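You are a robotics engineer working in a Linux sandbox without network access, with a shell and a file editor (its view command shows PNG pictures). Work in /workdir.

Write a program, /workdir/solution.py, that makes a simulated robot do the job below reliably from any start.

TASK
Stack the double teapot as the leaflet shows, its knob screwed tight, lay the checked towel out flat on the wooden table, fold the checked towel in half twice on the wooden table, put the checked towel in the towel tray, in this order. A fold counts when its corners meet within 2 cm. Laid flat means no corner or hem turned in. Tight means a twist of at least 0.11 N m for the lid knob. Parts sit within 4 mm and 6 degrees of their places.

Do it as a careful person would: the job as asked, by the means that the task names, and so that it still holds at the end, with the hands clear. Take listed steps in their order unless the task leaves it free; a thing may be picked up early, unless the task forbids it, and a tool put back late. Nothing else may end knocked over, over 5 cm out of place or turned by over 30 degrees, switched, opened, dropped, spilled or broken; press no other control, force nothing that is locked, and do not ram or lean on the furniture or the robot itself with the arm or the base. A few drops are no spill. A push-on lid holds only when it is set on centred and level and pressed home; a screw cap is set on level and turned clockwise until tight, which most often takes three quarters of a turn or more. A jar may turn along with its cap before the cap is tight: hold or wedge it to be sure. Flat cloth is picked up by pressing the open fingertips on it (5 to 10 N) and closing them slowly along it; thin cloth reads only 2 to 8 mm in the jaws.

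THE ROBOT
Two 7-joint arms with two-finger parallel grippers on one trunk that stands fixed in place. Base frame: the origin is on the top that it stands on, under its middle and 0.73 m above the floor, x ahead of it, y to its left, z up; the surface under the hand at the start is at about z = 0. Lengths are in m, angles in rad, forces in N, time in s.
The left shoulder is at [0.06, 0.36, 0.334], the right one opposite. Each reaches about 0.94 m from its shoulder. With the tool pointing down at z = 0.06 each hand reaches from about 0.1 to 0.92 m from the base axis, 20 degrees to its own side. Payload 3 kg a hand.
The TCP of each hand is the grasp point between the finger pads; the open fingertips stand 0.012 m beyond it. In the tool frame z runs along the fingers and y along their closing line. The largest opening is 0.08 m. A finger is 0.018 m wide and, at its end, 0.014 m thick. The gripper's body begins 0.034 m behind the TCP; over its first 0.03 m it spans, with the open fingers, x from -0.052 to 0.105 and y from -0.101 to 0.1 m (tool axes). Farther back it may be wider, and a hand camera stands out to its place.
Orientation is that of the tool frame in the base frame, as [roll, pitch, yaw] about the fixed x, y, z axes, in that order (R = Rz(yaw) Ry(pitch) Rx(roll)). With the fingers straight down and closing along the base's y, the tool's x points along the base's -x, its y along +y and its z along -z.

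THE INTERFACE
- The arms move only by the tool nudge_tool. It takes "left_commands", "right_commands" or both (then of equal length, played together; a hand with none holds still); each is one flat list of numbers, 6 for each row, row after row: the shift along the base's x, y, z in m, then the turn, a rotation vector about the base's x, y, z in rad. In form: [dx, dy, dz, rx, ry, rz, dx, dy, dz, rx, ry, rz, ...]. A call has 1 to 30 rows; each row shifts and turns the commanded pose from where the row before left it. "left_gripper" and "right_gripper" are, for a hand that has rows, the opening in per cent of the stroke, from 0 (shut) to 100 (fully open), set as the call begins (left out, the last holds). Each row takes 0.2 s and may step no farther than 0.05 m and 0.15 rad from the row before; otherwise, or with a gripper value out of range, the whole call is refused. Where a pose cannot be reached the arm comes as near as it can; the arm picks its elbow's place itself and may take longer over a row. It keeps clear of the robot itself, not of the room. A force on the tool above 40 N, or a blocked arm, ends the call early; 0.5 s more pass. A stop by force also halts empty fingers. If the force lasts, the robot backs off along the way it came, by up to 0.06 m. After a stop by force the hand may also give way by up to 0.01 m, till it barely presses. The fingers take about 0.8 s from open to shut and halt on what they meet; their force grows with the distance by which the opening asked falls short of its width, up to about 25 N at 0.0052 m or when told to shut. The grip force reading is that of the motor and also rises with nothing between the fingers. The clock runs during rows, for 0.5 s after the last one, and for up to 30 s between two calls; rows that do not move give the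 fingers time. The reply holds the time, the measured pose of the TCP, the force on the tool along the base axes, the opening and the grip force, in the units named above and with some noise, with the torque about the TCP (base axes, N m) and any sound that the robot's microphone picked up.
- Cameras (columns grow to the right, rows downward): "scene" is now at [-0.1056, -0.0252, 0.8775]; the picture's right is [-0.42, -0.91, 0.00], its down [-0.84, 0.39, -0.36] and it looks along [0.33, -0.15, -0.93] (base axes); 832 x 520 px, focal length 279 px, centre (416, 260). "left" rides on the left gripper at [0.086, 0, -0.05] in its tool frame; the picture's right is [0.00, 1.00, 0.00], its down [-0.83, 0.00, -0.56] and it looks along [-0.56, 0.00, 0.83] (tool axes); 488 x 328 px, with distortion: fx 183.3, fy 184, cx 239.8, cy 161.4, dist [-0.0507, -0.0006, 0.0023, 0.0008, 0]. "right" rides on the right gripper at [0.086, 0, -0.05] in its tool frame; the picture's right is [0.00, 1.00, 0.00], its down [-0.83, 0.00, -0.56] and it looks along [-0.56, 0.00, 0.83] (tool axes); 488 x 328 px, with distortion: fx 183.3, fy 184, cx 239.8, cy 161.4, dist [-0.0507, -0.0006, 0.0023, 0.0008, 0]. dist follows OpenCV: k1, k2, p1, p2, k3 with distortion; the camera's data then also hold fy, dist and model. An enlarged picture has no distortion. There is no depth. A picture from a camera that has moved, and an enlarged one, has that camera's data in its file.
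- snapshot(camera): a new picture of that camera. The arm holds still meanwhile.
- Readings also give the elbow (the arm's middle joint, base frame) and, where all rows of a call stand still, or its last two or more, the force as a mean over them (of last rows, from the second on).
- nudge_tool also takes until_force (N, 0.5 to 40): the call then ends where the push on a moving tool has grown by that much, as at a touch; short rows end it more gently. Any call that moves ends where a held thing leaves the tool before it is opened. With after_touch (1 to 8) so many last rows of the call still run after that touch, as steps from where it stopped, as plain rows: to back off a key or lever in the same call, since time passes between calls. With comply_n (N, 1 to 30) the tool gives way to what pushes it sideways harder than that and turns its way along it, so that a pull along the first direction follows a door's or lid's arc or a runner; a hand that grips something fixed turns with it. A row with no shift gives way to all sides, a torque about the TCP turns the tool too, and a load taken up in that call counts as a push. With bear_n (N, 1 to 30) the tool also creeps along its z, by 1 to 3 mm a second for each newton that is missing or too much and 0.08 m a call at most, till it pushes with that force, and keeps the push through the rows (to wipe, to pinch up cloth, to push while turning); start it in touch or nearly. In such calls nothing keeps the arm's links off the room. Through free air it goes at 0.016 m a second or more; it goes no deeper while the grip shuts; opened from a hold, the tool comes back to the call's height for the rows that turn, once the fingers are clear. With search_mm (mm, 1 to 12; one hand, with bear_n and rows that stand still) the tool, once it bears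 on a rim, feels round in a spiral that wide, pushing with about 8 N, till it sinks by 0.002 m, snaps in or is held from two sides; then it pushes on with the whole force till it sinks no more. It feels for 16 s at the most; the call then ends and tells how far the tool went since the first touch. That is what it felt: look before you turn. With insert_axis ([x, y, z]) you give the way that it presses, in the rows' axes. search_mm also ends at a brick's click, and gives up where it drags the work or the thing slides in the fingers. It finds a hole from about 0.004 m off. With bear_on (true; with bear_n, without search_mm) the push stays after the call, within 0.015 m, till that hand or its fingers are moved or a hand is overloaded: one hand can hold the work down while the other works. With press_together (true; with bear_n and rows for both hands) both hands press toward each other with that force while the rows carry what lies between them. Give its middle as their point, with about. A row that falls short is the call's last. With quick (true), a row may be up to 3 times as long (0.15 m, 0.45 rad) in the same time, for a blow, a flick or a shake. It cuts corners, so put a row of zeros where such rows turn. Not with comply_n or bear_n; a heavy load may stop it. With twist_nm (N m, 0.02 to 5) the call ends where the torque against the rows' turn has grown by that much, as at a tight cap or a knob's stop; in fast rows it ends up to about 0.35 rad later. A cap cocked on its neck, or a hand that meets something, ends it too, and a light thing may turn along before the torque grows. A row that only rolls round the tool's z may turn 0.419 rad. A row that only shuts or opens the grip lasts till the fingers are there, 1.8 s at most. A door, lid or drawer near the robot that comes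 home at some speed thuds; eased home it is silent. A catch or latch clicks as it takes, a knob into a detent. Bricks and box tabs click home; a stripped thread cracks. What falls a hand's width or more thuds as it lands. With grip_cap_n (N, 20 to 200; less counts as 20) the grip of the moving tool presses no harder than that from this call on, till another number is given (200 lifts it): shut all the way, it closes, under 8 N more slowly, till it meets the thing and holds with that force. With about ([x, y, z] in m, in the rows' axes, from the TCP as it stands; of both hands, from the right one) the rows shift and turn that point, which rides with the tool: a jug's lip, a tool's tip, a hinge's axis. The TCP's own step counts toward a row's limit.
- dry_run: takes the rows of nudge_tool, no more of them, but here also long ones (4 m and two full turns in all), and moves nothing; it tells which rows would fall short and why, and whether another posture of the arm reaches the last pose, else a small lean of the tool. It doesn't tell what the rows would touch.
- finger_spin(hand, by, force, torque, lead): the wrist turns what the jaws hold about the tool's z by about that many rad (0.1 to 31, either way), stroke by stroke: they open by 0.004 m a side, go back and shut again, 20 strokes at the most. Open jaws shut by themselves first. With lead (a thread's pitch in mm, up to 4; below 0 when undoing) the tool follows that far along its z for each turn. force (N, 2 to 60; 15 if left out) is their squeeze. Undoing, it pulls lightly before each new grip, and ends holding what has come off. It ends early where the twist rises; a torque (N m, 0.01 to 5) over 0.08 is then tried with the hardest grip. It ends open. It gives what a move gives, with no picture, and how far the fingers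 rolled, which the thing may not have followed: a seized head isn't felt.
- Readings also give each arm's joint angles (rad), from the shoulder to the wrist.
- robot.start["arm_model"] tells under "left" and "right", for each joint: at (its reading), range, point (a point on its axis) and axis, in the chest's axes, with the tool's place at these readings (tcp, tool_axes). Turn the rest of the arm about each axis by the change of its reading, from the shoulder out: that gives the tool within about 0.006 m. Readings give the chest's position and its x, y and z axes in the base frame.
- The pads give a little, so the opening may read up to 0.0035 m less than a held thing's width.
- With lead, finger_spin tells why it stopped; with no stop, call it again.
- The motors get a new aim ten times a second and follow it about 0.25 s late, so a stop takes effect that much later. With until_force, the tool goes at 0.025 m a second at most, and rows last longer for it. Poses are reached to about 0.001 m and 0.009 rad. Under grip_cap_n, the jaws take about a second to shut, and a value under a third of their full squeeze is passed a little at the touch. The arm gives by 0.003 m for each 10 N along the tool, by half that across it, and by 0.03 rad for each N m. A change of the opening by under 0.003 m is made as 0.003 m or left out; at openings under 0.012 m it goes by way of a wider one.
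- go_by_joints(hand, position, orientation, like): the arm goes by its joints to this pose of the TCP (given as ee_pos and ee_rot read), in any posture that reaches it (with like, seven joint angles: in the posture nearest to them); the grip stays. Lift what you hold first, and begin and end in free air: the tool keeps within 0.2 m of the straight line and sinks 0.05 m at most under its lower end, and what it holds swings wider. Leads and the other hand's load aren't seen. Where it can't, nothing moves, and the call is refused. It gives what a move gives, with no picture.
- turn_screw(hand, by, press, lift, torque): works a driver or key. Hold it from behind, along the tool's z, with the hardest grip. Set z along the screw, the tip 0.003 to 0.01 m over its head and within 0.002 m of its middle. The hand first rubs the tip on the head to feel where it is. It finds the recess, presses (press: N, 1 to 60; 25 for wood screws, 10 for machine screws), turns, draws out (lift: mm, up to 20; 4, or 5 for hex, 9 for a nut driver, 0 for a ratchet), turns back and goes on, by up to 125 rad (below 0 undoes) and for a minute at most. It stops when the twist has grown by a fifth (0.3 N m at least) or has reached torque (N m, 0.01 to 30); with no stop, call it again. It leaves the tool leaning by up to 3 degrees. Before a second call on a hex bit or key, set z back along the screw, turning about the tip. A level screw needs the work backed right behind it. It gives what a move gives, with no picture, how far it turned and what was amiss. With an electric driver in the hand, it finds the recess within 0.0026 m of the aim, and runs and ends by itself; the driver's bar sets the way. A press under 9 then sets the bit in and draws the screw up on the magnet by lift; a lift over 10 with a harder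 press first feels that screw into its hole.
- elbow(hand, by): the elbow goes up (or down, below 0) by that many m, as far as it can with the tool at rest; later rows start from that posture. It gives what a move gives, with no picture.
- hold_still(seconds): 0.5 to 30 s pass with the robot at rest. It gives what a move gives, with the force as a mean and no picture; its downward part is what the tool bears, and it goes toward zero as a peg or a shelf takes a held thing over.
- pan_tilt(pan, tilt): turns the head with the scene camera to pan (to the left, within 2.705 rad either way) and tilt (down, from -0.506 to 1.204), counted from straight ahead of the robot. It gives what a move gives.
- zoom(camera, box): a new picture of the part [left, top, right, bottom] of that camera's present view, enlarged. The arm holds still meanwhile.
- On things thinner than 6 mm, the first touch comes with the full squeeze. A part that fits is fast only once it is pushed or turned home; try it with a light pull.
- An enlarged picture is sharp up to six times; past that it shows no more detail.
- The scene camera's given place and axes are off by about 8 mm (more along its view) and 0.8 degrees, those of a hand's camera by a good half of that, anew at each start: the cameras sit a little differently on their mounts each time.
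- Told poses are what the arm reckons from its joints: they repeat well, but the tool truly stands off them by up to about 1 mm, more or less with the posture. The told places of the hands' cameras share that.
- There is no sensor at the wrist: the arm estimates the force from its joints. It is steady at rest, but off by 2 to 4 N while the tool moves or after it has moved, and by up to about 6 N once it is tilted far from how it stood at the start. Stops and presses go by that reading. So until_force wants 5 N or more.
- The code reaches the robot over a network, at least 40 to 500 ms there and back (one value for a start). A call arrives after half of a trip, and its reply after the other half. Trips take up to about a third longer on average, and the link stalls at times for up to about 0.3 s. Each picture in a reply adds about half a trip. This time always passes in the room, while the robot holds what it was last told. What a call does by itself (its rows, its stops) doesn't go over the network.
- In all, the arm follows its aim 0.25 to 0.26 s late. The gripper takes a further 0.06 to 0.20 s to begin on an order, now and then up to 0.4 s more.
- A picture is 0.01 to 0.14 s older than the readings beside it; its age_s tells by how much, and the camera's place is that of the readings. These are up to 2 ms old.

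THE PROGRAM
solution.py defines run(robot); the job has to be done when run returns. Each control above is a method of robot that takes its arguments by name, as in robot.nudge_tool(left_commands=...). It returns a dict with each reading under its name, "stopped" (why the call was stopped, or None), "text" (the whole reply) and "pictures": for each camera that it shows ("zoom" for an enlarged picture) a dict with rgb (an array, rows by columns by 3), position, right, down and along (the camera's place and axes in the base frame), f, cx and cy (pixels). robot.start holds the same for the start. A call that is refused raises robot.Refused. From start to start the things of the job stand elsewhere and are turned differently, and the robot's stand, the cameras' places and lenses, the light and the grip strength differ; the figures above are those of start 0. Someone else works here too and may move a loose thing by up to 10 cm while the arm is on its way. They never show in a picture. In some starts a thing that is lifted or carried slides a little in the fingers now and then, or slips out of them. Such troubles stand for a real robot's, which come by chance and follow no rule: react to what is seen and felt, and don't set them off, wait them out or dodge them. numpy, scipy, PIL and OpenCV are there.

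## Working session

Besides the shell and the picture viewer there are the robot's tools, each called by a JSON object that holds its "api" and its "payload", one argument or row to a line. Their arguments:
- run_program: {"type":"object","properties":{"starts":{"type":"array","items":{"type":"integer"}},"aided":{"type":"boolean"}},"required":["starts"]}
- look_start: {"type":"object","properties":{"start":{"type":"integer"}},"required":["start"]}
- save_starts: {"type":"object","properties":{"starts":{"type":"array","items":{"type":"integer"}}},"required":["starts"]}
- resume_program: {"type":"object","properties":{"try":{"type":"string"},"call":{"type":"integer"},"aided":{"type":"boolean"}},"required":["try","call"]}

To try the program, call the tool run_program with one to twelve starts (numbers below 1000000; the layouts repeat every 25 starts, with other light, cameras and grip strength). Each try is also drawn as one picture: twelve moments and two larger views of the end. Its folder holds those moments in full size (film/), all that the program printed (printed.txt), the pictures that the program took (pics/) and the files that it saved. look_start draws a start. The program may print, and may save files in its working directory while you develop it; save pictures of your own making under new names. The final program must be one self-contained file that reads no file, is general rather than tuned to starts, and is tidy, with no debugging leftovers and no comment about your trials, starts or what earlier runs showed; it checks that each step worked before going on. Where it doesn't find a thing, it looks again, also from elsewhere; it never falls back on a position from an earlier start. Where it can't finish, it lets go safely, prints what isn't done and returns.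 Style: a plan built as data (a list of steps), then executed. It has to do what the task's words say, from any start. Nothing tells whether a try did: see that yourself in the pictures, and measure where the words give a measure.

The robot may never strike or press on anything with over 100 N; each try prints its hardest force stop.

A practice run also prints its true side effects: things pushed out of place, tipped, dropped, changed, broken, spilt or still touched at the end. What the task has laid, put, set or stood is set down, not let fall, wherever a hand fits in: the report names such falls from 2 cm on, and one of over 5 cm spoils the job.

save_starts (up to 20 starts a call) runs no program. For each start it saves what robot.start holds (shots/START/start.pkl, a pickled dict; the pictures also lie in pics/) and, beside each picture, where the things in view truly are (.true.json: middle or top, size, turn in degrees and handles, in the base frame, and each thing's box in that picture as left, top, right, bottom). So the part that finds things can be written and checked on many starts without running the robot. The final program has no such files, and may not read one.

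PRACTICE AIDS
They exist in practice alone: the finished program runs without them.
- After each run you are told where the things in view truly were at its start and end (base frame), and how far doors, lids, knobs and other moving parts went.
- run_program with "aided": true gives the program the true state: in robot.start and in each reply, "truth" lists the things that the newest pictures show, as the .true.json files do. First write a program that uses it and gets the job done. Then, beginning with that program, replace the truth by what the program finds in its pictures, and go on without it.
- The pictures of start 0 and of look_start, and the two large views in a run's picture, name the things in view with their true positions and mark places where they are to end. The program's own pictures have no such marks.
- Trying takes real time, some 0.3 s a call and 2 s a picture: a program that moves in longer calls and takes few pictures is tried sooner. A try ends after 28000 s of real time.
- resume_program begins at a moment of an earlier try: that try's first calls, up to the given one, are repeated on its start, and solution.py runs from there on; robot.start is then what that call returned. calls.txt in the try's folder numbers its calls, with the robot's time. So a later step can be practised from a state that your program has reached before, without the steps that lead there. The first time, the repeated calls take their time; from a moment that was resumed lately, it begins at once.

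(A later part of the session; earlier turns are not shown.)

View /workdir/pics/m0.png

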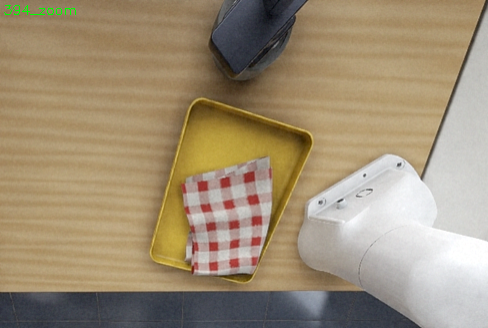

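```bash
cd /workdir && wc -l src/*.py && cat src/m_towel.py
```

```text
  112 src/a_geom.py
  148 src/b_arm.py
  155 src/c_view.py
   90 src/d_shapes.py
  177 src/e_fit.py
   56 src/f_table.py
   85 src/g_scene.py
  162 src/h_survey.py
  186 src/i_grasp.py
  155 src/j_teapot.py
  118 src/k_outline.py
  178 src/l_cloth.py
  260 src/m_towel.py
   62 src/z_plan.py
 1944 total
# ---------------------------------------------------------------- the towel

SPLAY = rad(12)
HEM_INSETS = (0.016, 0.024)
Form = namedtuple("Form", "name width depth slack bluntness")
SPREAD = Form("lying flat", SHORT, LONG, 0.016, 0.012)
HALVED = Form("neatly folded once", SHORT + 0.01, LONG / 2, 0.03, 0.03)
QUARTERED = Form("neatly folded twice", 0.15, 0.2, 0.025, 0.03)


def lane_ends(scene):
    """How far along the table the free lane between the tray and the teapot begins and ends."""
    along = scene.table.along
    last = scene.things[KETTLE].p @ along - KETTLE.radius
    return last - 0.41 if scene.tray is None else (carry(scene.tray, TRAY_RIM) @ along).max(), last


def lane(scene):
    first, last = lane_ends(scene)
    return min((first + last - 0.011) / 2, last - 0.216)


def in_lane(scene, back, height):
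    """The point of the lane that is so far back from the table's edge."""
    return lane(scene) * scene.table.along + (scene.table.edge - back) * scene.table.out + UP * height


def look_at_towel(scene, reach=0.25):
    scene.outline = see_towel(scene, reach)
    return scene.outline.quadrangle(scene.table.along)


def lies(scene, form):
    """Whether the towel, as last seen, has this form."""
    corners = scene.outline.quadrangle(scene.table.along)
    return (np.abs(sides_of(corners) - [form.width, form.depth] * 2).max() < form.slack and scene.outline.misfit(corners) < 0.024
            and max(map(scene.outline.blunt, corners)) < form.bluntness)


def expect(scene, form):
    """The corners of the towel, which an earlier step should have given this form."""
    if scene.outline is None:
        look_at_towel(scene)
    if not lies(scene, form):
        raise Undone("the towel is not " + form.name)
    return scene.outline.quadrangle(scene.table.along)


def confirm(scene, form):
    look_at_towel(scene, 0.07 + max(form.width, form.depth) * 0.45)
    if not lies(scene, form):
        raise Trouble("the towel is not " + form.name)


def hem_axes(ends, side):
    """At the hem's left (0) or right (1) corner: the direction out along the hem, and that into the towel."""
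    return level(ends[side] - ends[1 - side]), np.cross(level(ends[1] - ends[0]), UP)


def hem_grip(scene, side, ends, points, askew=(0, 15, -15, 30, 45)):
    """A grip across the hem near one of its corners, or None if that side's hand cannot work there."""
    outward, inward = hem_axes(ends, side)
    options = (grip_at(ends[side] + 0.015 * inward - HEM_INSETS[side] * outward, turned(rad(angle) * (1 - 2 * side)) @ outward, rad(lean))
               for angle in askew for lean in (0, 8)[:side + 1])
    return next((grip for grip in options if workable(scene, scene.arms[side], grip, points)), None)


def shift_hem(scene, ends, points):
    """Swings the hem by its left corner and draws it along, till both hands can take it; gives the corners' new places."""
    outward, inward = hem_axes(ends, 0)
    presses = [grip_at(ends[0] + 0.045 * inward - 0.03 * outward, camera) for camera in (outward, -outward)]
    for angle, pull in sorted(itertools.product(rad(np.arange(-20, 81, 5)), np.arange(0, 0.16, 0.02)), key=lambda move: 0.3 * abs(move[0]) + move[1]):
        def moved(pose, length):
            return Pose(ends[1] + (pose.p + length * outward - ends[1]) @ turned(angle).T, turned(angle) @ pose.R)

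        places = [moved(Pose(ends, np.eye(3)), pull - spare).p for spare in (0, 0.02)]
        if places[0][0] @ scene.table.out < scene.table.edge - 0.015 and all(
                hem_grip(scene, side, place, points, (0, 15)) for place in places for side in (0, 1)):
            for press in presses:
                path = [press, moved(press, 0), moved(press, pull)]
                if all(workable(scene, scene.right, pose, points) for pose in path):
                    slide(scene, scene.right, path)
                    return places[0]
    raise Trouble("the towel's hem is out of reach")


def take_hem(scene):
    """Takes a short side of the towel by its corners."""
    table, outline, points = scene.table, scene.outline, scene.obstacles()
    hems = [outline.quadrangle(table.along)[[3, 2]]] if outline.area > 0.9 * LONG * SHORT else []
    hems = [ends for ends in hems + outline.hems() if level(ends[1] - ends[0]) @ (table.along - table.out) > 0.4]
    if not hems:
        raise Trouble("no short side of the towel lies open")
    ends = hems[0]
    for _ in range(4):
        grips = [hem_grip(scene, side, ends, points) for side in (0, 1)]
        if None not in grips:
            grips = dict(zip(scene.arms, grips))
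            approach(scene, grips)
            return pinch(scene, grips)
        ends = shift_hem(scene, ends, points)
        look_at_towel(scene)
        ends = np.array([scene.outline.corner_near(end) for end in ends])
    raise Trouble("the towel's hem is out of reach")


def lay_flat(scene):
    """Hangs the towel from a short side, lays it out toward the table's edge and pats down what the fingers have creased."""
    table, arms = scene.table, scene.arms
    if scene.towel is None:
        scene.towel = in_lane(scene, 0.2, 0)
    look_at_towel(scene)
    if lies(scene, SPREAD):
        return
    take_hem(scene)
    hold = Hold(scene, arms, slack=0.002)
    halfway = unit(hold.way + table.out)
    aside = (HEM_INSETS[0] - HEM_INSETS[1]) / 2 * table.along
    hold.move((in_lane(scene, 0.13, 0.2) + aside, halfway), (in_lane(scene, 0.06, 0.41) + aside, table.out, 10), speed=0.15)
    end = in_lane(scene, 0.068, 0.019) + aside
    hold.drape(end, table.out, LONG - 0.015, 35, speed=0.12, flourish=15)
    stage(scene, "laid")
    let_lie(scene, arms, PINCH, table.out)
    stage(scene, "let")
    smooth(scene, hold, [(at_height(end + ahead * table.out, TIPS + height), table.out) for ahead, height in ((0, 0.035), (0.005, 0.003), (0.025, 0.003))])
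    scene.towel = in_lane(scene, 0.22, 0)
    confirm(scene, SPREAD)


TUNE = dict(short=0.059, inset=0.019, z=0.026, sweep=(0.016,), room=0.15, off=0.025)


def fold_once(scene):
    """Lifts the flat towel by the middles of its long sides and lays it down doubled, its crease toward the table's edge."""
    table, arms, corners = scene.table, scene.arms, expect(scene, SPREAD)
    ends = (corners[:2] + corners[[3, 2]]) / 2 + 0.001 * table.out
    across = level(ends[1] - ends[0])
    grips = {arm: grip_at(end + side * 0.014 * across, -across) for arm, end, side in zip(arms, ends, (1, -1))}
    approach(scene, grips)
    pinch(scene, grips, 0.0015)
    hold = Hold(scene, arms)
    hold.move((at_height(hold.middle, 0.22), hold.way), speed=0.1)
    hold.drape(in_lane(scene, 0.05, 0.025), table.out, LONG / 2, 20, 0.04)
    let_lie(scene, arms, PINCH)
    scene.towel = in_lane(scene, 0.13, 0)
    confirm(scene, HALVED)


def fold_twice(scene):
    """Takes the doubled towel's end, draws it clear of the teapot and lays it over on the other end."""
    table, arms, left, right = scene.table, scene.arms, scene.left, scene.right
    corners = expect(scene, HALVED)
    way, across = level(corners[1] - corners[0]), level(corners[3] - corners[0])
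    outward = np.cross(UP, across)
    scoop(scene, END_SCOOP, {left: scoop_grip(END_SCOOP, corners[3] - 0.016 * across, outward, across, -SPLAY),
                             right: scoop_grip(END_SCOOP, corners[0] + 0.016 * across, outward, -across)}, outward)
    scene.rig.follow({arm: [Pose(at_height(arm.pose.p, 0.06), grip_at(0 * UP, side * across, -SPLAY).R)] for arm, side in zip(arms, (1, -1))}, speed=0.06)
    hold = Hold(scene, arms, -outward)
    drag = max(corners[1] @ table.along + TUNE["room"] - lane_ends(scene)[1], 0.0)
    start, mirrored = at_height(hold.middle - drag * way, 0.06), 2 * (hold.way @ way) * way - hold.way
    hold.move((start, hold.way), (at_height(start + 0.11 * way, 0.12), way), speed=0.08)
    corner = corner_in_view(right, corners[1] - (drag + 0.005) * way)
    seen(scene, corner)
    aside = np.cross(UP, way)
    end = at_height(corner - TUNE["short"] * way + TUNE["inset"] * aside - hold.poses(0 * UP, mirrored)[right].p, TUNE["z"])
    hold.move((end - 0.03 * way + 0.035 * UP, mirrored), speed=0.08)
    hold.move((end, mirrored), speed=0.04)
    stage(scene, "end")
    scene.rig.play({arm: [np.r_[way * 0.066 / 8, 0, 0, 0]] * 4 for arm in arms}, gap=0.066)
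    stage(scene, "open")
    for height in TUNE["sweep"]:
        low = at_height(end, TIPS + height)
        scene.rig.follow({arm: [hold.poses(at_height(low, z) + 0.033 * way, mirrored)[arm] for z in (low[2],)] for arm in arms}, speed=0.05)
        persist(scene.rig.follow, {arm: [pose] for arm, pose in hold.poses(low + (TUNE["short"] + 0.033 + 0.01) * way, mirrored).items()}, speed=0.05)
        scene.rig.follow({arm: [shifted(arm.pose, 0.02 * UP)] for arm in arms})
        stage(scene, "swept %s" % height)
    lift(scene, arms)
    scene.towel = at_height(end - 0.02 * way, 0)
    confirm(scene, QUARTERED)


def look_at_tray(scene, along=0.12, out=0.03):
    table = scene.table
    expected = in_lane(scene, 0.2, 0) - 0.31 * table.along if scene.tray is None else scene.tray.p
    scene.travel(scene.left, PARKED, gap=STROKE)
    scene.travel(scene.right, overhead(scene, expected + along * table.along + out * table.out, 0.42), gap=STROKE)
    return look_at_patch(scene, expected, 0.26, 0.26)


def find_the_tray(scene):
    """Measures the tray's place from above."""
    for along, out in ((0.12, 0.03), (0.2, 0.06), (0.2, -0.08)):
        tray = find_tray([look_at_tray(scene, along, out)])
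        if tray is not None:
            scene.tray = tray
            return
    raise Trouble("the tray is not in view")


def in_tray(scene, x, y, height, angle=0.0):
    """A stop at a point of the tray (x toward the lane, y toward the table's edge), turned from its length by an angle in degrees."""
    across = scene.tray.R[:, 0] * np.sign(scene.tray.R[:, 0] @ scene.table.along)
    length = np.cross(UP, across)
    return at_height(scene.tray.p + x * across + y * length, height), turned(rad(angle)) @ length


def put_in_tray(scene):
    """Takes the folded towel by its first crease, draws it over the rim with its open end trailing and turns it to the tray's length."""
    arm, corners, points = scene.right, expect(scene, QUARTERED), scene.obstacles()
    middle, outward = corners.mean(0), level(corners[2] + corners[3] - corners[0] - corners[1])
    aside = np.cross(UP, outward)
    crease = scene.outline.points[np.abs((scene.outline.points - middle) @ aside) < 0.01]
    crease = middle + outward * ((crease - middle) @ outward).max()
    find_the_tray(scene)
    grips = [scoop_grip(CREASE_SCOOP, crease, outward, camera) for camera in (aside, -aside)]
    scoop(scene, CREASE_SCOOP, {arm: min(grips, key=lambda grip: abs(arm.roll(grip) + rad(25)) + 9 * (not workable(scene, arm, grip, points)))}, outward)
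    stage(scene, "scooped")
    hold = Hold(scene, [arm], outward)
    tail, entry = hold.middle - 0.11 * outward, in_tray(scene, 0.17, -0.05, 0.06, 85)
    swings = np.linspace(0, wrap(bearing(entry[0] - tail) - bearing(outward)), 4)[1:]
    hold.move(*[(at_height(tail + 0.11 * turned(angle) @ outward, 0.035), turned(0.75 * angle) @ outward) for angle in swings],
              entry, in_tray(scene, 0.1, -0.06, 0.115, 80), speed=0.05)
    stage(scene, "up")
    for x in np.arange(-0.05, 0.021, 0.01):
        rest = max(x, -0.025)
        stops = [in_tray(scene, *stop) for stop in ((x, -0.05, 0.12, 70), (x, -0.01, 0.12, 25), (rest, 0.02, 0.08), (rest, 0.05, 0.03))]
        if scene.rig.allows(hold.paths(stops)):
            break
    hold.move(*stops, speed=0.05)
    stage(scene, "in %.2f" % x)
    let_lie(scene, [arm], 0.03, stops[-1][1])
    stage(scene, "let")
    smooth(scene, hold, [in_tray(scene, max(x, 0), y, height) for y, height in ((0.02, 0.085), (0.02, TIPS + 0.018), (0.09, TIPS + 0.018))])
    scene.towel = scene.tray.p
    scene.outline = Outline(look_at_tray(scene), scene.tray.p, 0.2)
    stage(scene, "free")
    if (np.abs(carry(inverse(scene.tray), scene.outline.points)[:, :2]) > TRAY_HALF + 0.008).any():
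        raise Trouble("the towel is not wholly in the tray")


def chosen(*a):
    pass


def seen(scene, corner):
    pass


def stage(scene, label):
    pass


def peek(arm):
    pass


def note(grips):
    pass
```

```bash
cd /workdir && cat src/l_cloth.py src/z_plan.py
```

```text
# ---------------------------------------------------------------- handling cloth

TIPS, PINCH = 0.012, 0.05
CLOTH_GAP = 0.0012
# A scoop: the opening, how much higher the inner fingertip stands, how far the hand sinks after its touch and while it closes.
Scoop = namedtuple("Scoop", "gap step press sink")
END_SCOOP, CREASE_SCOOP = Scoop(0.076, 0.0036, 0.002, 0.0008), Scoop(0.076, 0.0, 0.002, 0.0)


def grip_at(point, camera, lean=0.0):
    """The hand with its fingertips on a point of the table, its camera on the given side and its fingers leaning that way."""
    pointing = leaning(camera, lean)
    return Pose(at_height(point, 0.002) - TIPS * pointing, tool_rot(bearing(camera), pointing))


def workable(scene, arm, grip, points):
    poses = [grip, within_reach(arm, shifted(grip, UP * 0.05))]
    return arm.reaches(grip) and all(scene.room(arm, pose, PINCH, points) > 0.008 for pose in poses)


def persist(action, *arguments, **options):
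    """Repeats a move that a jolt of force on the cloth has cut short."""
    for _ in range(2):
        try:
            return action(*arguments, **options)
        except Trouble:
            continue
    return action(*arguments, **options)


def approach(scene, grips, gap=PINCH):
    """Brings the hands over their grips, and checks that the towel still lies there as it was seen."""
    for arm in sorted(grips, key=lambda arm: arm is scene.left):
        scene.travel(arm, within_reach(arm, shifted(grips[arm], UP * 0.05)), gap=gap)
    if scene.right in grips and not scene.outline.still_lies(scene.right, grips[scene.right].p):
        raise Trouble("the towel is no longer where it was")
    scene.rig.follow({arm: [shifted(grip, UP * 0.025)] for arm, grip in grips.items()})


def press_on(arm, grip, layers=1):
    """Lowers the fingertips till they bear on the cloth."""
    def lower(force):
        drop = arm.pose.p[2] - grip.p[2] + 0.007
        arm.nudge(-UP * drop, int(drop / 0.003) + 1, until_force=force)

    for force in (5, 6, 7, 8, 10):
        persist(lower, force)
        if arm.pose.p[2] < grip.p[2] + 0.002 + 0.002 * layers:
            return
    raise Trouble("the fingers met something above the towel")


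def bear_on(scene, grips, layers, depth):
    """Sets the fingertips on the cloth and presses them in, less deeply if a jolt of force ends that."""
    for arm, grip in grips.items():
        press_on(arm, grip, layers)
    for share in (1, 0.6, 0.3):
        with contextlib.suppress(Trouble):
            scene.rig.play({arm: [np.r_[-UP * depth * share, 0, 0, 0]] for arm in grips})
            break
    note(grips)


def pinch(scene, grips, depth=0.001):
    """Presses the open fingertips on the cloth, closes them all at once and checks that each hand has some."""
    bear_on(scene, grips, 1, depth)
    persist(scene.rig.play, {arm: [np.zeros(6)] for arm in grips}, gap=0)
    scene.rig.play({arm: [np.r_[UP * 0.006, 0, 0, 0]] * 2 for arm in grips})
    check_held(grips)


def scoop_grip(kind, edge, outward, camera, lean=0.0):
    """The hand with one fingertip on the layers and the other, a little lower, on the table just outside their edge."""
    tilt = kind.step / (kind.gap + 0.014)
    pointing = unit(-UP - tilt * outward + np.tan(lean) * camera)
    height = (kind.gap / 2 + 0.014) * tilt + 0.009 * abs(lean)
    return Pose(at_height(edge - (kind.gap / 2 - 0.008) * outward, height) - TIPS * pointing, tool_rot(bearing(camera), pointing))


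def scoop(scene, kind, grips, outward):
    """Pins the layers with the inner finger while the outer one sweeps their edge up against it."""
    approach(scene, grips, kind.gap)
    bear_on(scene, grips, 3, kind.press)
    gaps = np.r_[np.linspace(kind.gap, 0.013, 11), 0]
    for before, gap in zip(gaps, gaps[1:]):
        row = np.r_[(outward / 2 + UP * kind.sink / kind.gap) * (gap - before), 0, 0, 0]
        persist(scene.rig.play, {arm: [row] for arm in grips}, gap=gap)
    persist(scene.rig.play, {arm: [np.zeros(6)] for arm in grips})
    scene.rig.play({arm: [np.r_[UP * 0.006, 0, 0, 0]] * 2 for arm in grips})
    check_held(grips)


def check_held(arms):
    if any(arm.gap < CLOTH_GAP for arm in arms):
        raise Trouble("the towel is not between the fingers")


def lift(scene, arms, **options):
    scene.rig.follow({arm: [within_reach(arm, shifted(arm.pose, UP * 0.05))] for arm in arms}, speed=0.1, **options)


def let_lie(scene, arms, gap, way=0 * UP):
    """Opens the fingers and lifts them off the cloth; with a way, only the finger on that side moves."""
    shifts = {arm: arm.pose.R[:, 1] * np.sign(arm.pose.R[:, 1] @ way) * gap / 2 for arm in arms}
    persist(scene.rig.play, {arm: [np.r_[shift / 3, 0, 0, 0]] * 3 + [np.zeros(6)] for arm, shift in shifts.items()}, gap=gap)
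    lift(scene, arms)


def put_down(scene):
    """Lays down whatever the fingers still have of the towel, so that it trails behind them."""
    table, arms = scene.table, [arm for arm in scene.arms if arm.load is None and CLOTH_GAP <= arm.gap < 0.014]
    if arms:
        run = max(min(min(table.edge - 0.05 - arm.pose.p @ table.out, arm.pose.p[2] - 0.04) for arm in arms), 0)
        goals = {arm: Pose(at_height(arm.pose.p + run * table.out, min(arm.pose.p[2], 0.04)), swing(arm.pose.R[:, 1], level(arm.pose.R[:, 1])) @ arm.pose.R)
                 for arm in arms}
        scene.rig.follow({arm: [within_reach(arm, goal)] for arm, goal in goals.items()}, speed=0.1)
        let_lie(scene, arms, PINCH)


def slide(scene, arm, path):
    """Slides the cloth under the fingertips along a path."""
    scene.travel(arm, shifted(path[0], UP * 0.03), gap=PINCH)
    press_on(arm, path[0], 2)
    height = arm.pose.p[2] - 0.0005
    for goal in path[1:]:
        persist(arm.go, Pose(at_height(goal.p, height), goal.R), speed=0.05)
    lift(scene, [arm])


def smooth(scene, hold, stops):
    """Strokes over the cloth with shut fingers, from the first stop on."""
    scene.rig.follow(hold.paths(stops[:1]), gap=0)
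    persist(scene.rig.follow, hold.paths(stops[1:]), speed=0.05)
    lift(scene, hold.hands, gap=PINCH)


class Hold:
    """The hands that hold the towel, moved as one; way is the level direction in which they will lay it down."""

    def __init__(self, scene, arms, way=None, slack=0.0):
        self.rig, self.middle = scene.rig, np.mean([arm.pose.p for arm in arms], axis=0)
        self.way = np.cross(UP, level(arms[1].pose.p - arms[0].pose.p)) if way is None else way
        frame = inverse(self.frame(self.middle, self.way, 0))
        self.hands = {arm: compose(frame, shifted(arm.pose, slack / 2 * unit(self.middle - arm.pose.p))) for arm in arms}

    @staticmethod
    def frame(middle, way, lean):
        return Pose(middle, turned(bearing(way)) @ turn([0, rad(lean), 0]))

    def poses(self, middle, way, lean=0):
        """The hands' poses; with a lean, in degrees, their fingers trail behind."""
        return {arm: compose(self.frame(middle, way, lean), own) for arm, own in self.hands.items()}

    def reaches(self, *stop):
        return all(arm.reaches(pose) for arm, pose in self.poses(*stop).items())

    def paths(self, stops):
        return {arm: [self.poses(*stop)[arm] for stop in stops] for arm in self.hands}

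    def move(self, *stops, speed=0.12):
        self.rig.follow(self.paths(stops), speed=speed)
        check_held(self.hands)

    def drape(self, end, way, length, least_lean, drag=0.015, speed=0.08, flourish=0):
        """Lets the hanging cloth touch down, drags its lower end so that it trails, and lays it out behind the hands."""
        for spared, lean in itertools.product((0, 0.015, 0.03), range(least_lean, 70, 10)):
            top = at_height(end - (length + drag - spared) * way, length + 0.02)
            stops = [(top, way, lean), (top + (drag + 0.03) * way - 0.05 * UP, way, lean), (at_height(end - (0.02 - 0.001 * flourish) * way, 0.05), way, -flourish), (end, way, -flourish)]
            if self.reaches(*stops[0]) and self.rig.allows(self.paths(stops)):
                break
        else:
            raise Trouble("the arms have no room to lay the towel out")
        chosen(spared, lean)
        self.move(stops[0])
        self.move(*stops[1:3], speed=speed)
        self.move(stops[3], speed=0.04)


# ---------------------------------------------------------------- the plan

Step = namedtuple("Step", "name action arguments tries")
PLAN = [
    Step("find the things", survey, (), 3),
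    Step("move parts that would be hard to reach", clear_the_way, (), 4),
    Step("set the teapot on the kettle", stack, (TEAPOT,), 5),
    Step("put the strainer in the teapot", stack, (STRAINER,), 5),
    Step("put the lid on the strainer", stack, (LID,), 5),
    Step("put the collar on the stud", stack, (COLLAR,), 5),
    Step("put the knob on the stud", stack, (KNOB,), 5),
    Step("screw the knob tight", screw_knob, (), 2),
    Step("find the tray", find_the_tray, (), 2),
    Step("lay the towel out flat", lay_flat, (), 6),
    Step("fold the towel once", fold_once, (), 6),
    Step("fold the towel again", fold_twice, (), 6),
    Step("put the towel in the tray", put_in_tray, (), 4),
]


def back_off(scene):
    """Draws the hands up from whatever went wrong; empty fingers open first."""
    for arm in (scene.right, scene.left):
        if arm.pose.p[2] < 0.3:
            if not holds(arm):
                arm.set_gap(min(arm.gap + 0.015, STROKE))
            arm.go(within_reach(arm, shifted(arm.pose, -0.04 * arm.pose.R[:, 2])), speed=0.1)


def trouble_with(scene, name, action, *arguments):
    """Runs an action; gives what went wrong, or None."""
    try:
        action(scene, *arguments)
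    except (Trouble, scene.rig.robot.Refused) as trouble:
        print("%s: %s" % (name, trouble))
        return trouble
    return None


def carry_out(scene, plan):
    """Works through the steps, repeating those that fail or come undone; gives the steps that are left."""
    index, failures = 0, [0] * len(plan)
    while index < len(plan) and failures[index] < plan[index].tries:
        step = plan[index]
        trouble = trouble_with(scene, step.name, step.action, *step.arguments)
        if trouble is None:
            index += 1
        elif isinstance(trouble, Undone):
            index -= 1
        else:
            failures[index] += 1
            scene.outline = None
            for remedy in (put_down, back_off):
                trouble_with(scene, "backing off", remedy)
    return plan[index:]


def run(robot):
    scene = Scene(robot)
    left = carry_out(scene, PLAN)
    trouble_with(scene, "letting go", let_go)
    print("Not done: " + "; ".join(step.name for step in left) if left else "The job is done.")
```

```bash
cd /workdir && cat src/a_geom.py src/b_arm.py src/k_outline.py src/g_scene.py
```

```text
import contextlib
import itertools
from collections import namedtuple

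import cv2
import numpy as np
from scipy.ndimage import gaussian_filter1d, minimum_filter1d
from scipy.optimize import least_squares
from scipy.spatial import cKDTree
from scipy.spatial.transform import Rotation

# ---------------------------------------------------------------- geometry

UP = np.array([0.0, 0.0, 1.0])
Pose = namedtuple("Pose", "p R")
rad = np.radians


class Trouble(Exception):
    """A step did not work out and may be tried again."""


class Undone(Trouble):
    """What an earlier step achieved no longer holds."""


def norm(v):
    return np.linalg.norm(v, axis=-1)


def unit(v):
    v = np.asarray(v, float)
    return v / np.maximum(norm(v), 1e-12)[..., None]


def wrap(angle):
    return (angle + np.pi) % (2 * np.pi) - np.pi


def heading(angle):
    angle = np.asarray(angle, float)
    return np.stack([np.cos(angle), np.sin(angle), 0 * angle], -1)


def bearing(v):
    return np.arctan2(v[..., 1], v[..., 0])


def at_height(p, z):
    return np.array([p[0], p[1], z])


def level(v):
    return unit(at_height(v, 0))


def leaning(direction, angle):
    return np.sin(angle) * direction - np.cos(angle) * UP


def turn(rotvec):
    return Rotation.from_rotvec(rotvec).as_matrix()


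def turned(angle):
    return turn(UP * angle)


def rotvec(R):
    return Rotation.from_matrix(R).as_rotvec()


def angle_between(a, b):
    return np.arctan2(norm(np.cross(a, b)), np.dot(a, b))


def swing(a, b):
    """The least rotation that takes direction a to direction b."""
    return turn(unit(np.cross(a, b)) * angle_between(a, b))


def tool_rot(yaw, pointing=-UP):
    """Tool axes with the camera side toward yaw, leaned so that the fingers point as given."""
    c, s = np.cos(yaw), np.sin(yaw)
    return swing(-UP, pointing) @ np.array([[c, s, 0], [s, -c, 0], [0, 0, -1.0]])


def tool_yaw(R):
    return bearing(swing(R[:, 2], -UP) @ R[:, 0])


def compose(a, b):
    return Pose(a.p + a.R @ b.p, a.R @ b.R)


def inverse(a):
    return Pose(-a.R.T @ a.p, a.R.T)


def shifted(pose, by):
    return Pose(pose.p + by, pose.R)


def about(pose, pivot, R):
    """The pose turned about a point, with both the point and the turn given in its own frame."""
    return compose(pose, Pose(pivot - R @ pivot, R))


def carry(pose, points):
    return pose.p + np.asarray(points) @ pose.R.T


# ---------------------------------------------------------------- arms

UPPER_ARM, FOREARM, WRIST_BACK, WRIST_SIDE = 0.3266, 0.3928, 0.207, 0.088
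STROKE = 0.08


class Rig:
    """The robot with its latest readings."""

    def __init__(self, robot):
        self.robot = robot
        self.state = dict(robot.start)
        self.left, self.right = Arm(self, "left", rad(135)), Arm(self, "right", rad(225))

    def call(self, control, **arguments):
        reply = getattr(self.robot, control)(**arguments)
        self.state.update(reply)
        return reply

    def play(self, rows, gap=None, **options):
        """Plays rows, given by arm. Tells whether a stop that was asked for ended them."""
        count = len(next(iter(rows.values())))
        for part in np.array_split(np.arange(count), (count + 29) // 30):
            arguments = dict(options)
            for arm, own in rows.items():
                arguments[arm.name + "_commands"] = np.asarray(own, float)[part].ravel().tolist()
                if gap is not None:
                    arguments[arm.name + "_gripper"] = float(np.clip(100 * gap / STROKE, 0, 100))
            stopped = self.call("nudge_tool", **arguments)["stopped"]
            if stopped and ("as was asked" in stopped or "by the amount" in stopped):
                return True
            if stopped:
                raise Trouble(stopped)
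        return False

    def follow(self, paths, speed=0.22, **options):
        """Moves arms together through their poses, easing in and out at each."""
        rows = {arm: [] for arm in paths}
        last = {arm: arm.pose for arm in paths}
        for goals in zip(*paths.values()):
            legs = {arm: arm.leg(last[arm], goal) for arm, goal in zip(paths, goals)}
            for arm, own in paced(legs, speed).items():
                rows[arm] += own
            last = dict(zip(paths, goals))
        self.play(rows, **options)
        for arm, goal in last.items():
            if norm(arm.pose.p - goal.p) > 0.015:
                raise Trouble("the %s arm falls short" % arm.name)

    def allows(self, paths):
        """Asks the robot whether its arms could go through these poses."""
        rows = {arm.name + "_commands": np.ravel([row_between(a, b) for a, b in zip([arm.pose] + poses, poses)]).tolist()
                for arm, poses in paths.items()}
        return not any("fall short" in key for key in self.robot.dry_run(**rows))


def row_between(a, b):
    return np.r_[b.p - a.p, rotvec(b.R @ a.R.T)]


def paced(legs, speed):
    """Rows for legs (functions from 0..1 to poses) that start and end slowly."""
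    effort = 0.0
    for leg in legs.values():
        poses = [leg(u) for u in np.linspace(0, 1, 9)]
        steps = np.array([row_between(a, b) for a, b in zip(poses, poses[1:])])
        effort = max(effort, 8 * norm(steps[:, :3]).max() / (0.2 * speed), 8 * norm(steps[:, 3:]).max() / 0.14)
    for count in itertools.count(1):
        shares = np.minimum(0.5 * np.minimum(np.arange(1, count + 1), np.arange(count, 0, -1)), 1.0)
        if shares.sum() >= effort:
            break
    marks = np.r_[0, np.cumsum(shares) / shares.sum()]
    poses = {arm: [leg(u) for u in marks] for arm, leg in legs.items()}
    return {arm: [row_between(a, b) for a, b in zip(own, own[1:])] for arm, own in poses.items()}


class Arm:
    def __init__(self, rig, name, middle_yaw):
        self.rig, self.name, self.middle_yaw = rig, name, middle_yaw
        self.shoulder = np.array(rig.state["chest position"]) + rig.state["arm_model"][name]["point"][0]
        self.mount, self.wood, self.load = np.zeros(6), None, None

    def reading(self, key):
        return np.array(self.rig.state[self.name + "_" + key], float)

    @property
    def pose(self):
        return Pose(self.reading("ee_pos"), Rotation.from_euler("xyz", self.reading("ee_rot")).as_matrix())

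    @property
    def gap(self):
        return float(self.reading("finger_gap"))

    def azimuth(self, p):
        return bearing(p - self.shoulder)

    def radius(self, p):
        return norm((p - self.shoulder)[:2])

    def roll(self, pose):
        """How far the last joint stands from the middle of its range."""
        return wrap(tool_yaw(pose.R) - self.azimuth(pose.p) - self.middle_yaw)

    def joints(self, pose):
        """Elbow and wrist for a pose, and how far the wrist is from the shoulder."""
        outward = unit(np.cross(pose.R[:, 2], heading(self.azimuth(pose.p) - np.pi / 2))) * -1
        wrist = pose.p - WRIST_BACK * pose.R[:, 2] - WRIST_SIDE * outward
        span, along = norm(wrist - self.shoulder), unit(wrist - self.shoulder)
        run = min((UPPER_ARM ** 2 - FOREARM ** 2 + span ** 2) / (2 * span), UPPER_ARM)
        rise = np.sqrt(max(UPPER_ARM ** 2 - run ** 2, 0))
        return self.shoulder + run * along + rise * unit(UP - along[2] * along), wrist, span

    def strain(self, pose):
        """1 where the arm would be stretched too far, -1 where it would be cramped or its elbow swing far back, else 0."""
        elbow, _, span = self.joints(pose)
        return int(span > 0.712) - int(span < 0.215 or (elbow - self.shoulder) @ heading(self.azimuth(pose.p)) < -0.165)

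    def reaches(self, pose):
        return not self.strain(pose) and abs(self.roll(pose)) < rad(152)

    def leg(self, a, b):
        """The way between two poses: straight if short, else round the shoulder."""
        start, sweep = self.azimuth(a.p), wrap(self.azimuth(b.p) - self.azimuth(a.p))
        yaw, spin = tool_yaw(a.R), sweep + self.roll(b) - self.roll(a)
        near = min(self.radius(a.p), self.radius(b.p))
        curved = self.radius((a.p + b.p) / 2) < min(near, 0.36) - 0.01

        def pose_at(u):
            p = a.p + u * (b.p - a.p)
            if curved:
                reach = self.radius(a.p) + u * (self.radius(b.p) - self.radius(a.p))
                p = at_height(self.shoulder + reach * heading(start + u * sweep), p[2])
            return Pose(p, tool_rot(yaw + u * spin, unit((1 - u) * a.R[:, 2] + u * b.R[:, 2])))

        return pose_at

    def go(self, *poses, **options):
        return self.rig.follow({self: poses}, **options)

    def nudge(self, by, count=1, spin=0.0, rest=0, **options):
        rows = [np.r_[np.asarray(by) / count, UP * spin / count]] * count + [np.zeros(6)] * rest
        return self.rig.play({self: rows}, **options)

    def set_gap(self, gap):
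        self.nudge(0 * UP, gap=gap)
        return self.gap


# ---------------------------------------------------------------- seeing the towel

LONG, SHORT = 0.392, 0.292
STEP = 0.002


class Outline:
    """The towel's border, anticlockwise in even steps, as far as a view shows it."""

    def __init__(self, view, middle, reach, colour="cloth", cell=0.0015, height=0.003):
        axis = np.arange(-reach, reach, cell)
        points = at_height(middle, height) + np.stack(np.meshgrid(axis, axis, [0.0]), -1)[:, :, 0]
        checks = grown(view.paint("check", points), -0.002 / cell)
        mask = view.paint(colour, points) & grown(checks, 0.03 / cell)
        for cells in (-1, 3, -5, 3):
            mask = grown(mask, cells)
        mask = largest(mask)
        if mask.sum() * cell ** 2 < 0.001:
            raise Trouble("the towel is not in view")
        border = max(cv2.findContours(mask.astype(np.uint8), cv2.RETR_EXTERNAL, cv2.CHAIN_APPROX_NONE)[0], key=len)[::-1, 0]
        line = gaussian_filter1d(points[border[:, 1], border[:, 0]] * [1, 1, 0], 0.002 / cell, axis=0, mode="wrap")
        run = np.r_[0, np.cumsum(norm(np.diff(line, axis=0)))]
        picks = np.searchsorted(run, np.arange(0, run[-1], STEP))
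        clear = grown(np.pad(view.sees(points)[1:-1, 1:-1], 1), -0.005 / cell)
        self.points, self.seen = line[picks], clear[border[picks, 1], border[picks, 0]]
        self.area, self.middle = cv2.contourArea(border) * cell ** 2, points[mask].mean(0) * [1, 1, 0]

    def between(self, first, last):
        return np.roll(self.points, -first, 0)[:(last - first) % len(self.points)]

    def tip(self, index, near=4, far=20):
        """The corner near a point of the border: where the lines of its two legs, from near to far steps off, cross."""
        legs = [np.array_split(self.points[(index + side * np.arange(near, far)) % len(self.points)], 2) for side in (1, -1)]
        (a, u), (b, v) = [(np.vstack(leg).mean(0), unit(leg[1].mean(0) - leg[0].mean(0))) for leg in legs]
        crossing = np.cross(u, v)[2]
        return a + u * np.cross(b - a, v)[2] / crossing if crossing > 0.5 else self.points[index]

    def blunt(self, corner):
        """How much of a corner is missing."""
        return norm(self.points - self.tip(norm(self.points - corner).argmin(), 14, 40)).min()

    def farthest(self, direction):
        return int(np.where(self.seen, self.points @ direction, -np.inf).argmax())

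    def corners(self):
        """Where the border turns sharply outward."""
        ahead, behind = (unit(np.roll(self.points, -side * 18, 0) - self.points) for side in (1, -1))
        angles = np.arctan2(np.cross(ahead, behind)[:, 2], (ahead * behind).sum(1)) % (2 * np.pi)
        return np.flatnonzero((angles == minimum_filter1d(angles, 36, mode="wrap")) & (angles < rad(118)) & self.seen)

    def corner_near(self, point):
        tips = [self.tip(index) for index in self.corners()]
        if not tips or norm(tips - point).min() > 0.04:
            raise Trouble("a corner of the towel is not where it should be")
        return tips[norm(tips - point).argmin()]

    def hems(self):
        """The short sides that lie stretched out, smoothest first, each as its two corners in clockwise order."""
        found = []
        for first, last in itertools.permutations(self.corners(), 2):
            ends, points = np.array([self.tip(last), self.tip(first)]), self.between(first, last)
            roughness = np.median(np.abs(np.cross(unit(ends[1] - ends[0]), points - ends[0])[:, 2]))
            if abs(norm(ends[1] - ends[0]) - SHORT) < 0.025 and roughness < 0.006:
                found.append((roughness + 0.3 * abs(norm(ends[1] - ends[0]) - SHORT), ends))
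        return [ends for _, ends in sorted(found, key=lambda hem: hem[0])]

    def quadrangle(self, along):
        """The four corners, anticlockwise from the one that lies back along the direction and to its right."""
        angle = rad(cv2.minAreaRect(self.points[:, :2].astype(np.float32))[2])
        angle = bearing(along) + wrap(4 * (angle - bearing(along))) / 4
        return np.array([self.tip(self.farthest(heading(angle + rad(45 + 90 * i)))) for i in (2, 3, 0, 1)])

    def misfit(self, corners):
        """How far the border is from the figure with these corners, and the corners from the border."""
        sides = np.min([segment_distance(self.points, a, b) for a, b in zip(corners, np.roll(corners, 1, 0))], axis=0)
        return max(sides.max(), cKDTree(self.points).query(corners)[0].max())

    def still_lies(self, arm, point):
        """Whether the arm's camera shows cloth and bare table round the point where the outline has them."""
        spots = at_height(point, 0.003) + sheet([-0.07, -0.07, 0], [0.14, 0, 0], [0, 0.14, 0], 0.005)
        view, border = look(arm, spots), self.points[:, :2].astype(np.float32)
        spots = spots[view.sees(spots)]
        depths = np.array([cv2.pointPolygonTest(border, spot[:2].tolist(), True) for spot in spots])
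        bare = view.paint("wood", spots)
        return (bare & (depths > 0.008)).sum() + (view.paint("check", spots) & (depths < -0.022)).sum() < 10


def sides_of(corners):
    """The lengths of a quadrangle's sides, from its first corner on."""
    return norm(np.roll(corners, -1, 0) - corners)


def corner_in_view(arm, near):
    """A corner of the towel that lies on the table, as the arm's camera sees it from where it is."""
    spots = at_height(near, 0.003) + sheet([-0.06, -0.06, 0], [0.12, 0, 0], [0, 0.12, 0], 0.01)
    return Outline(look(arm, spots), near, 0.07, "cool").corner_near(near)


def see_towel(scene, reach=0.25):
    """The towel's whole outline from above; also looks for it where it is not expected."""
    table = scene.table
    scene.travel(scene.left, PARKED, gap=STROKE)
    places = [scene.towel + a * table.along + b * table.out for a, b in ((0, 0), (-0.2, 0), (0.1, -0.15))]
    for height in (0.24 + reach / 2, 0.46, 0.46, 0.46):
        scene.travel(scene.right, overhead(scene, scene.towel, height), gap=STROKE)
        view = look_at_patch(scene, scene.towel, reach, reach)
        try:
            outline = Outline(view, scene.towel, 1.4 * reach)
        except Trouble:
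            places.append(places.pop(0))
            scene.towel, reach = places[0], 0.35
            continue
        scene.towel, reach = outline.middle, max(reach, 0.3)
        if outline.seen.all():
            return outline
    raise Trouble("the towel is not wholly in view")


# ---------------------------------------------------------------- what stands where, and ways round it

def box_distance(points, low, high):
    beyond = np.maximum(low - points, points - high)
    return norm(np.maximum(beyond, 0)) + np.minimum(beyond.max(-1), 0)


def segment_distance(points, a, b):
    share = np.clip((points - a) @ (b - a) / ((b - a) @ (b - a) + 1e-12), 0, 1)
    return norm(points - a - share[:, None] * (b - a))


def within_reach(arm, pose):
    """The pose, drawn toward the shoulder or pushed from it till the arm reaches it."""
    step = -0.008 * arm.strain(pose) * heading(arm.azimuth(pose.p))
    for _ in range(40):
        if not arm.strain(pose):
            break
        pose = shifted(pose, step)
    return pose


class Scene:
    """The robot and all that it knows of the table."""

    def __init__(self, robot):
        self.rig = Rig(robot)
        self.left, self.right = self.arms = self.rig.left, self.rig.right
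        self.table = self.board = self.leaflet = self.tray = self.towel = self.outline = None
        self.things, self.stacked = {}, [KETTLE]

    def obstacles(self, things=None, without=()):
        """Points on all that stands on the table."""
        things = self.things if things is None else things
        solids = [(pose, kind.solid) for kind, pose in things.items() if kind not in without]
        solids += [(self.leaflet, LEAFLET_SOLID), (self.tray, TRAY_RIM)]
        return np.vstack([-UP] + [carry(pose, points) for pose, points in solids if pose is not None])

    def off_board(self, points):
        """How far points are outside the board's outline."""
        if self.board is None:
            return np.ones(points.shape[:-1])
        return box_distance(carry(inverse(self.board), points)[..., :2], -BOARD_HALF, BOARD_HALF)

    def headroom(self, tool, gap):
        """How far the fingers, and the rest of the hand, are above table and board."""
        corners = carry(tool, np.array([box(*corner) for corner in hand_boxes(gap)]))
        heights = (corners[..., 2] - BOARD_TOP * (self.off_board(corners) < 0.003)).min(1)
        return heights[:4].min(), heights[4:].min()

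    def room(self, arm, tool, gap, points):
        """The least distance from the hand and the arm to the points."""
        elbow, wrist, _ = arm.joints(tool)
        knuckle = tool.p - WRIST_BACK * tool.R[:, 2]
        links = min(segment_distance(points, a, b).min() - radius
                    for a, b, radius in ((knuckle, wrist, 0.065), (wrist, elbow, 0.07), (elbow, arm.shoulder, 0.08)))
        local = carry(inverse(tool), points[norm(points - tool.p) < 0.25])
        hand = box_distance(local[:, None], *hand_boxes(gap).transpose(1, 0, 2)).min(initial=0.1)
        return min(links, hand, wrist[2] - 0.08, self.headroom(tool, gap)[1])

    def travel(self, arm, goal, **options):
        """Moves the arm to the goal by the lowest way that is clear, also for what it holds."""
        points, gap = self.obstacles(), max(arm.gap, options.get("gap", 0))
        tree, ways = cKDTree(points), []

        def room(tool):
            held = 1.0 if arm.load is None else tree.query(carry(compose(tool, arm.load.pose), arm.load.kind.solid))[0].min()
            return min(held, self.room(arm, tool, gap, points))

        start = arm.pose
        ends = [(end.p, 0.7 * room(end) - 0.001) for end in (start, goal)]
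        for height in (0, 0.12, 0.17, 0.22, 0.27, 0.32, 0.38):
            stops = [within_reach(arm, Pose(at_height(end.p, height), end.R)) for end in (start, goal) if height > end.p[2] + 0.01] + [goal]
            poses = [arm.leg(a, b)(u) for a, b in zip([start] + stops, stops)
                     for u in np.linspace(0, 1, 3 + int(norm(b.p - a.p) / 0.02 + abs(arm.roll(b) - arm.roll(a)) / 0.2))]
            slack = min(room(pose) - min([0.02] + [least + 0.15 * norm(pose.p - p) for p, least in ends]) for pose in poses)
            ways.append((slack, stops))
            if slack >= 0:
                break
        slack, stops = best(ways)[0]
        if slack < -0.012:
            raise Trouble("no clear way for the %s arm" % arm.name)
        arm.go(*stops, **options)
```

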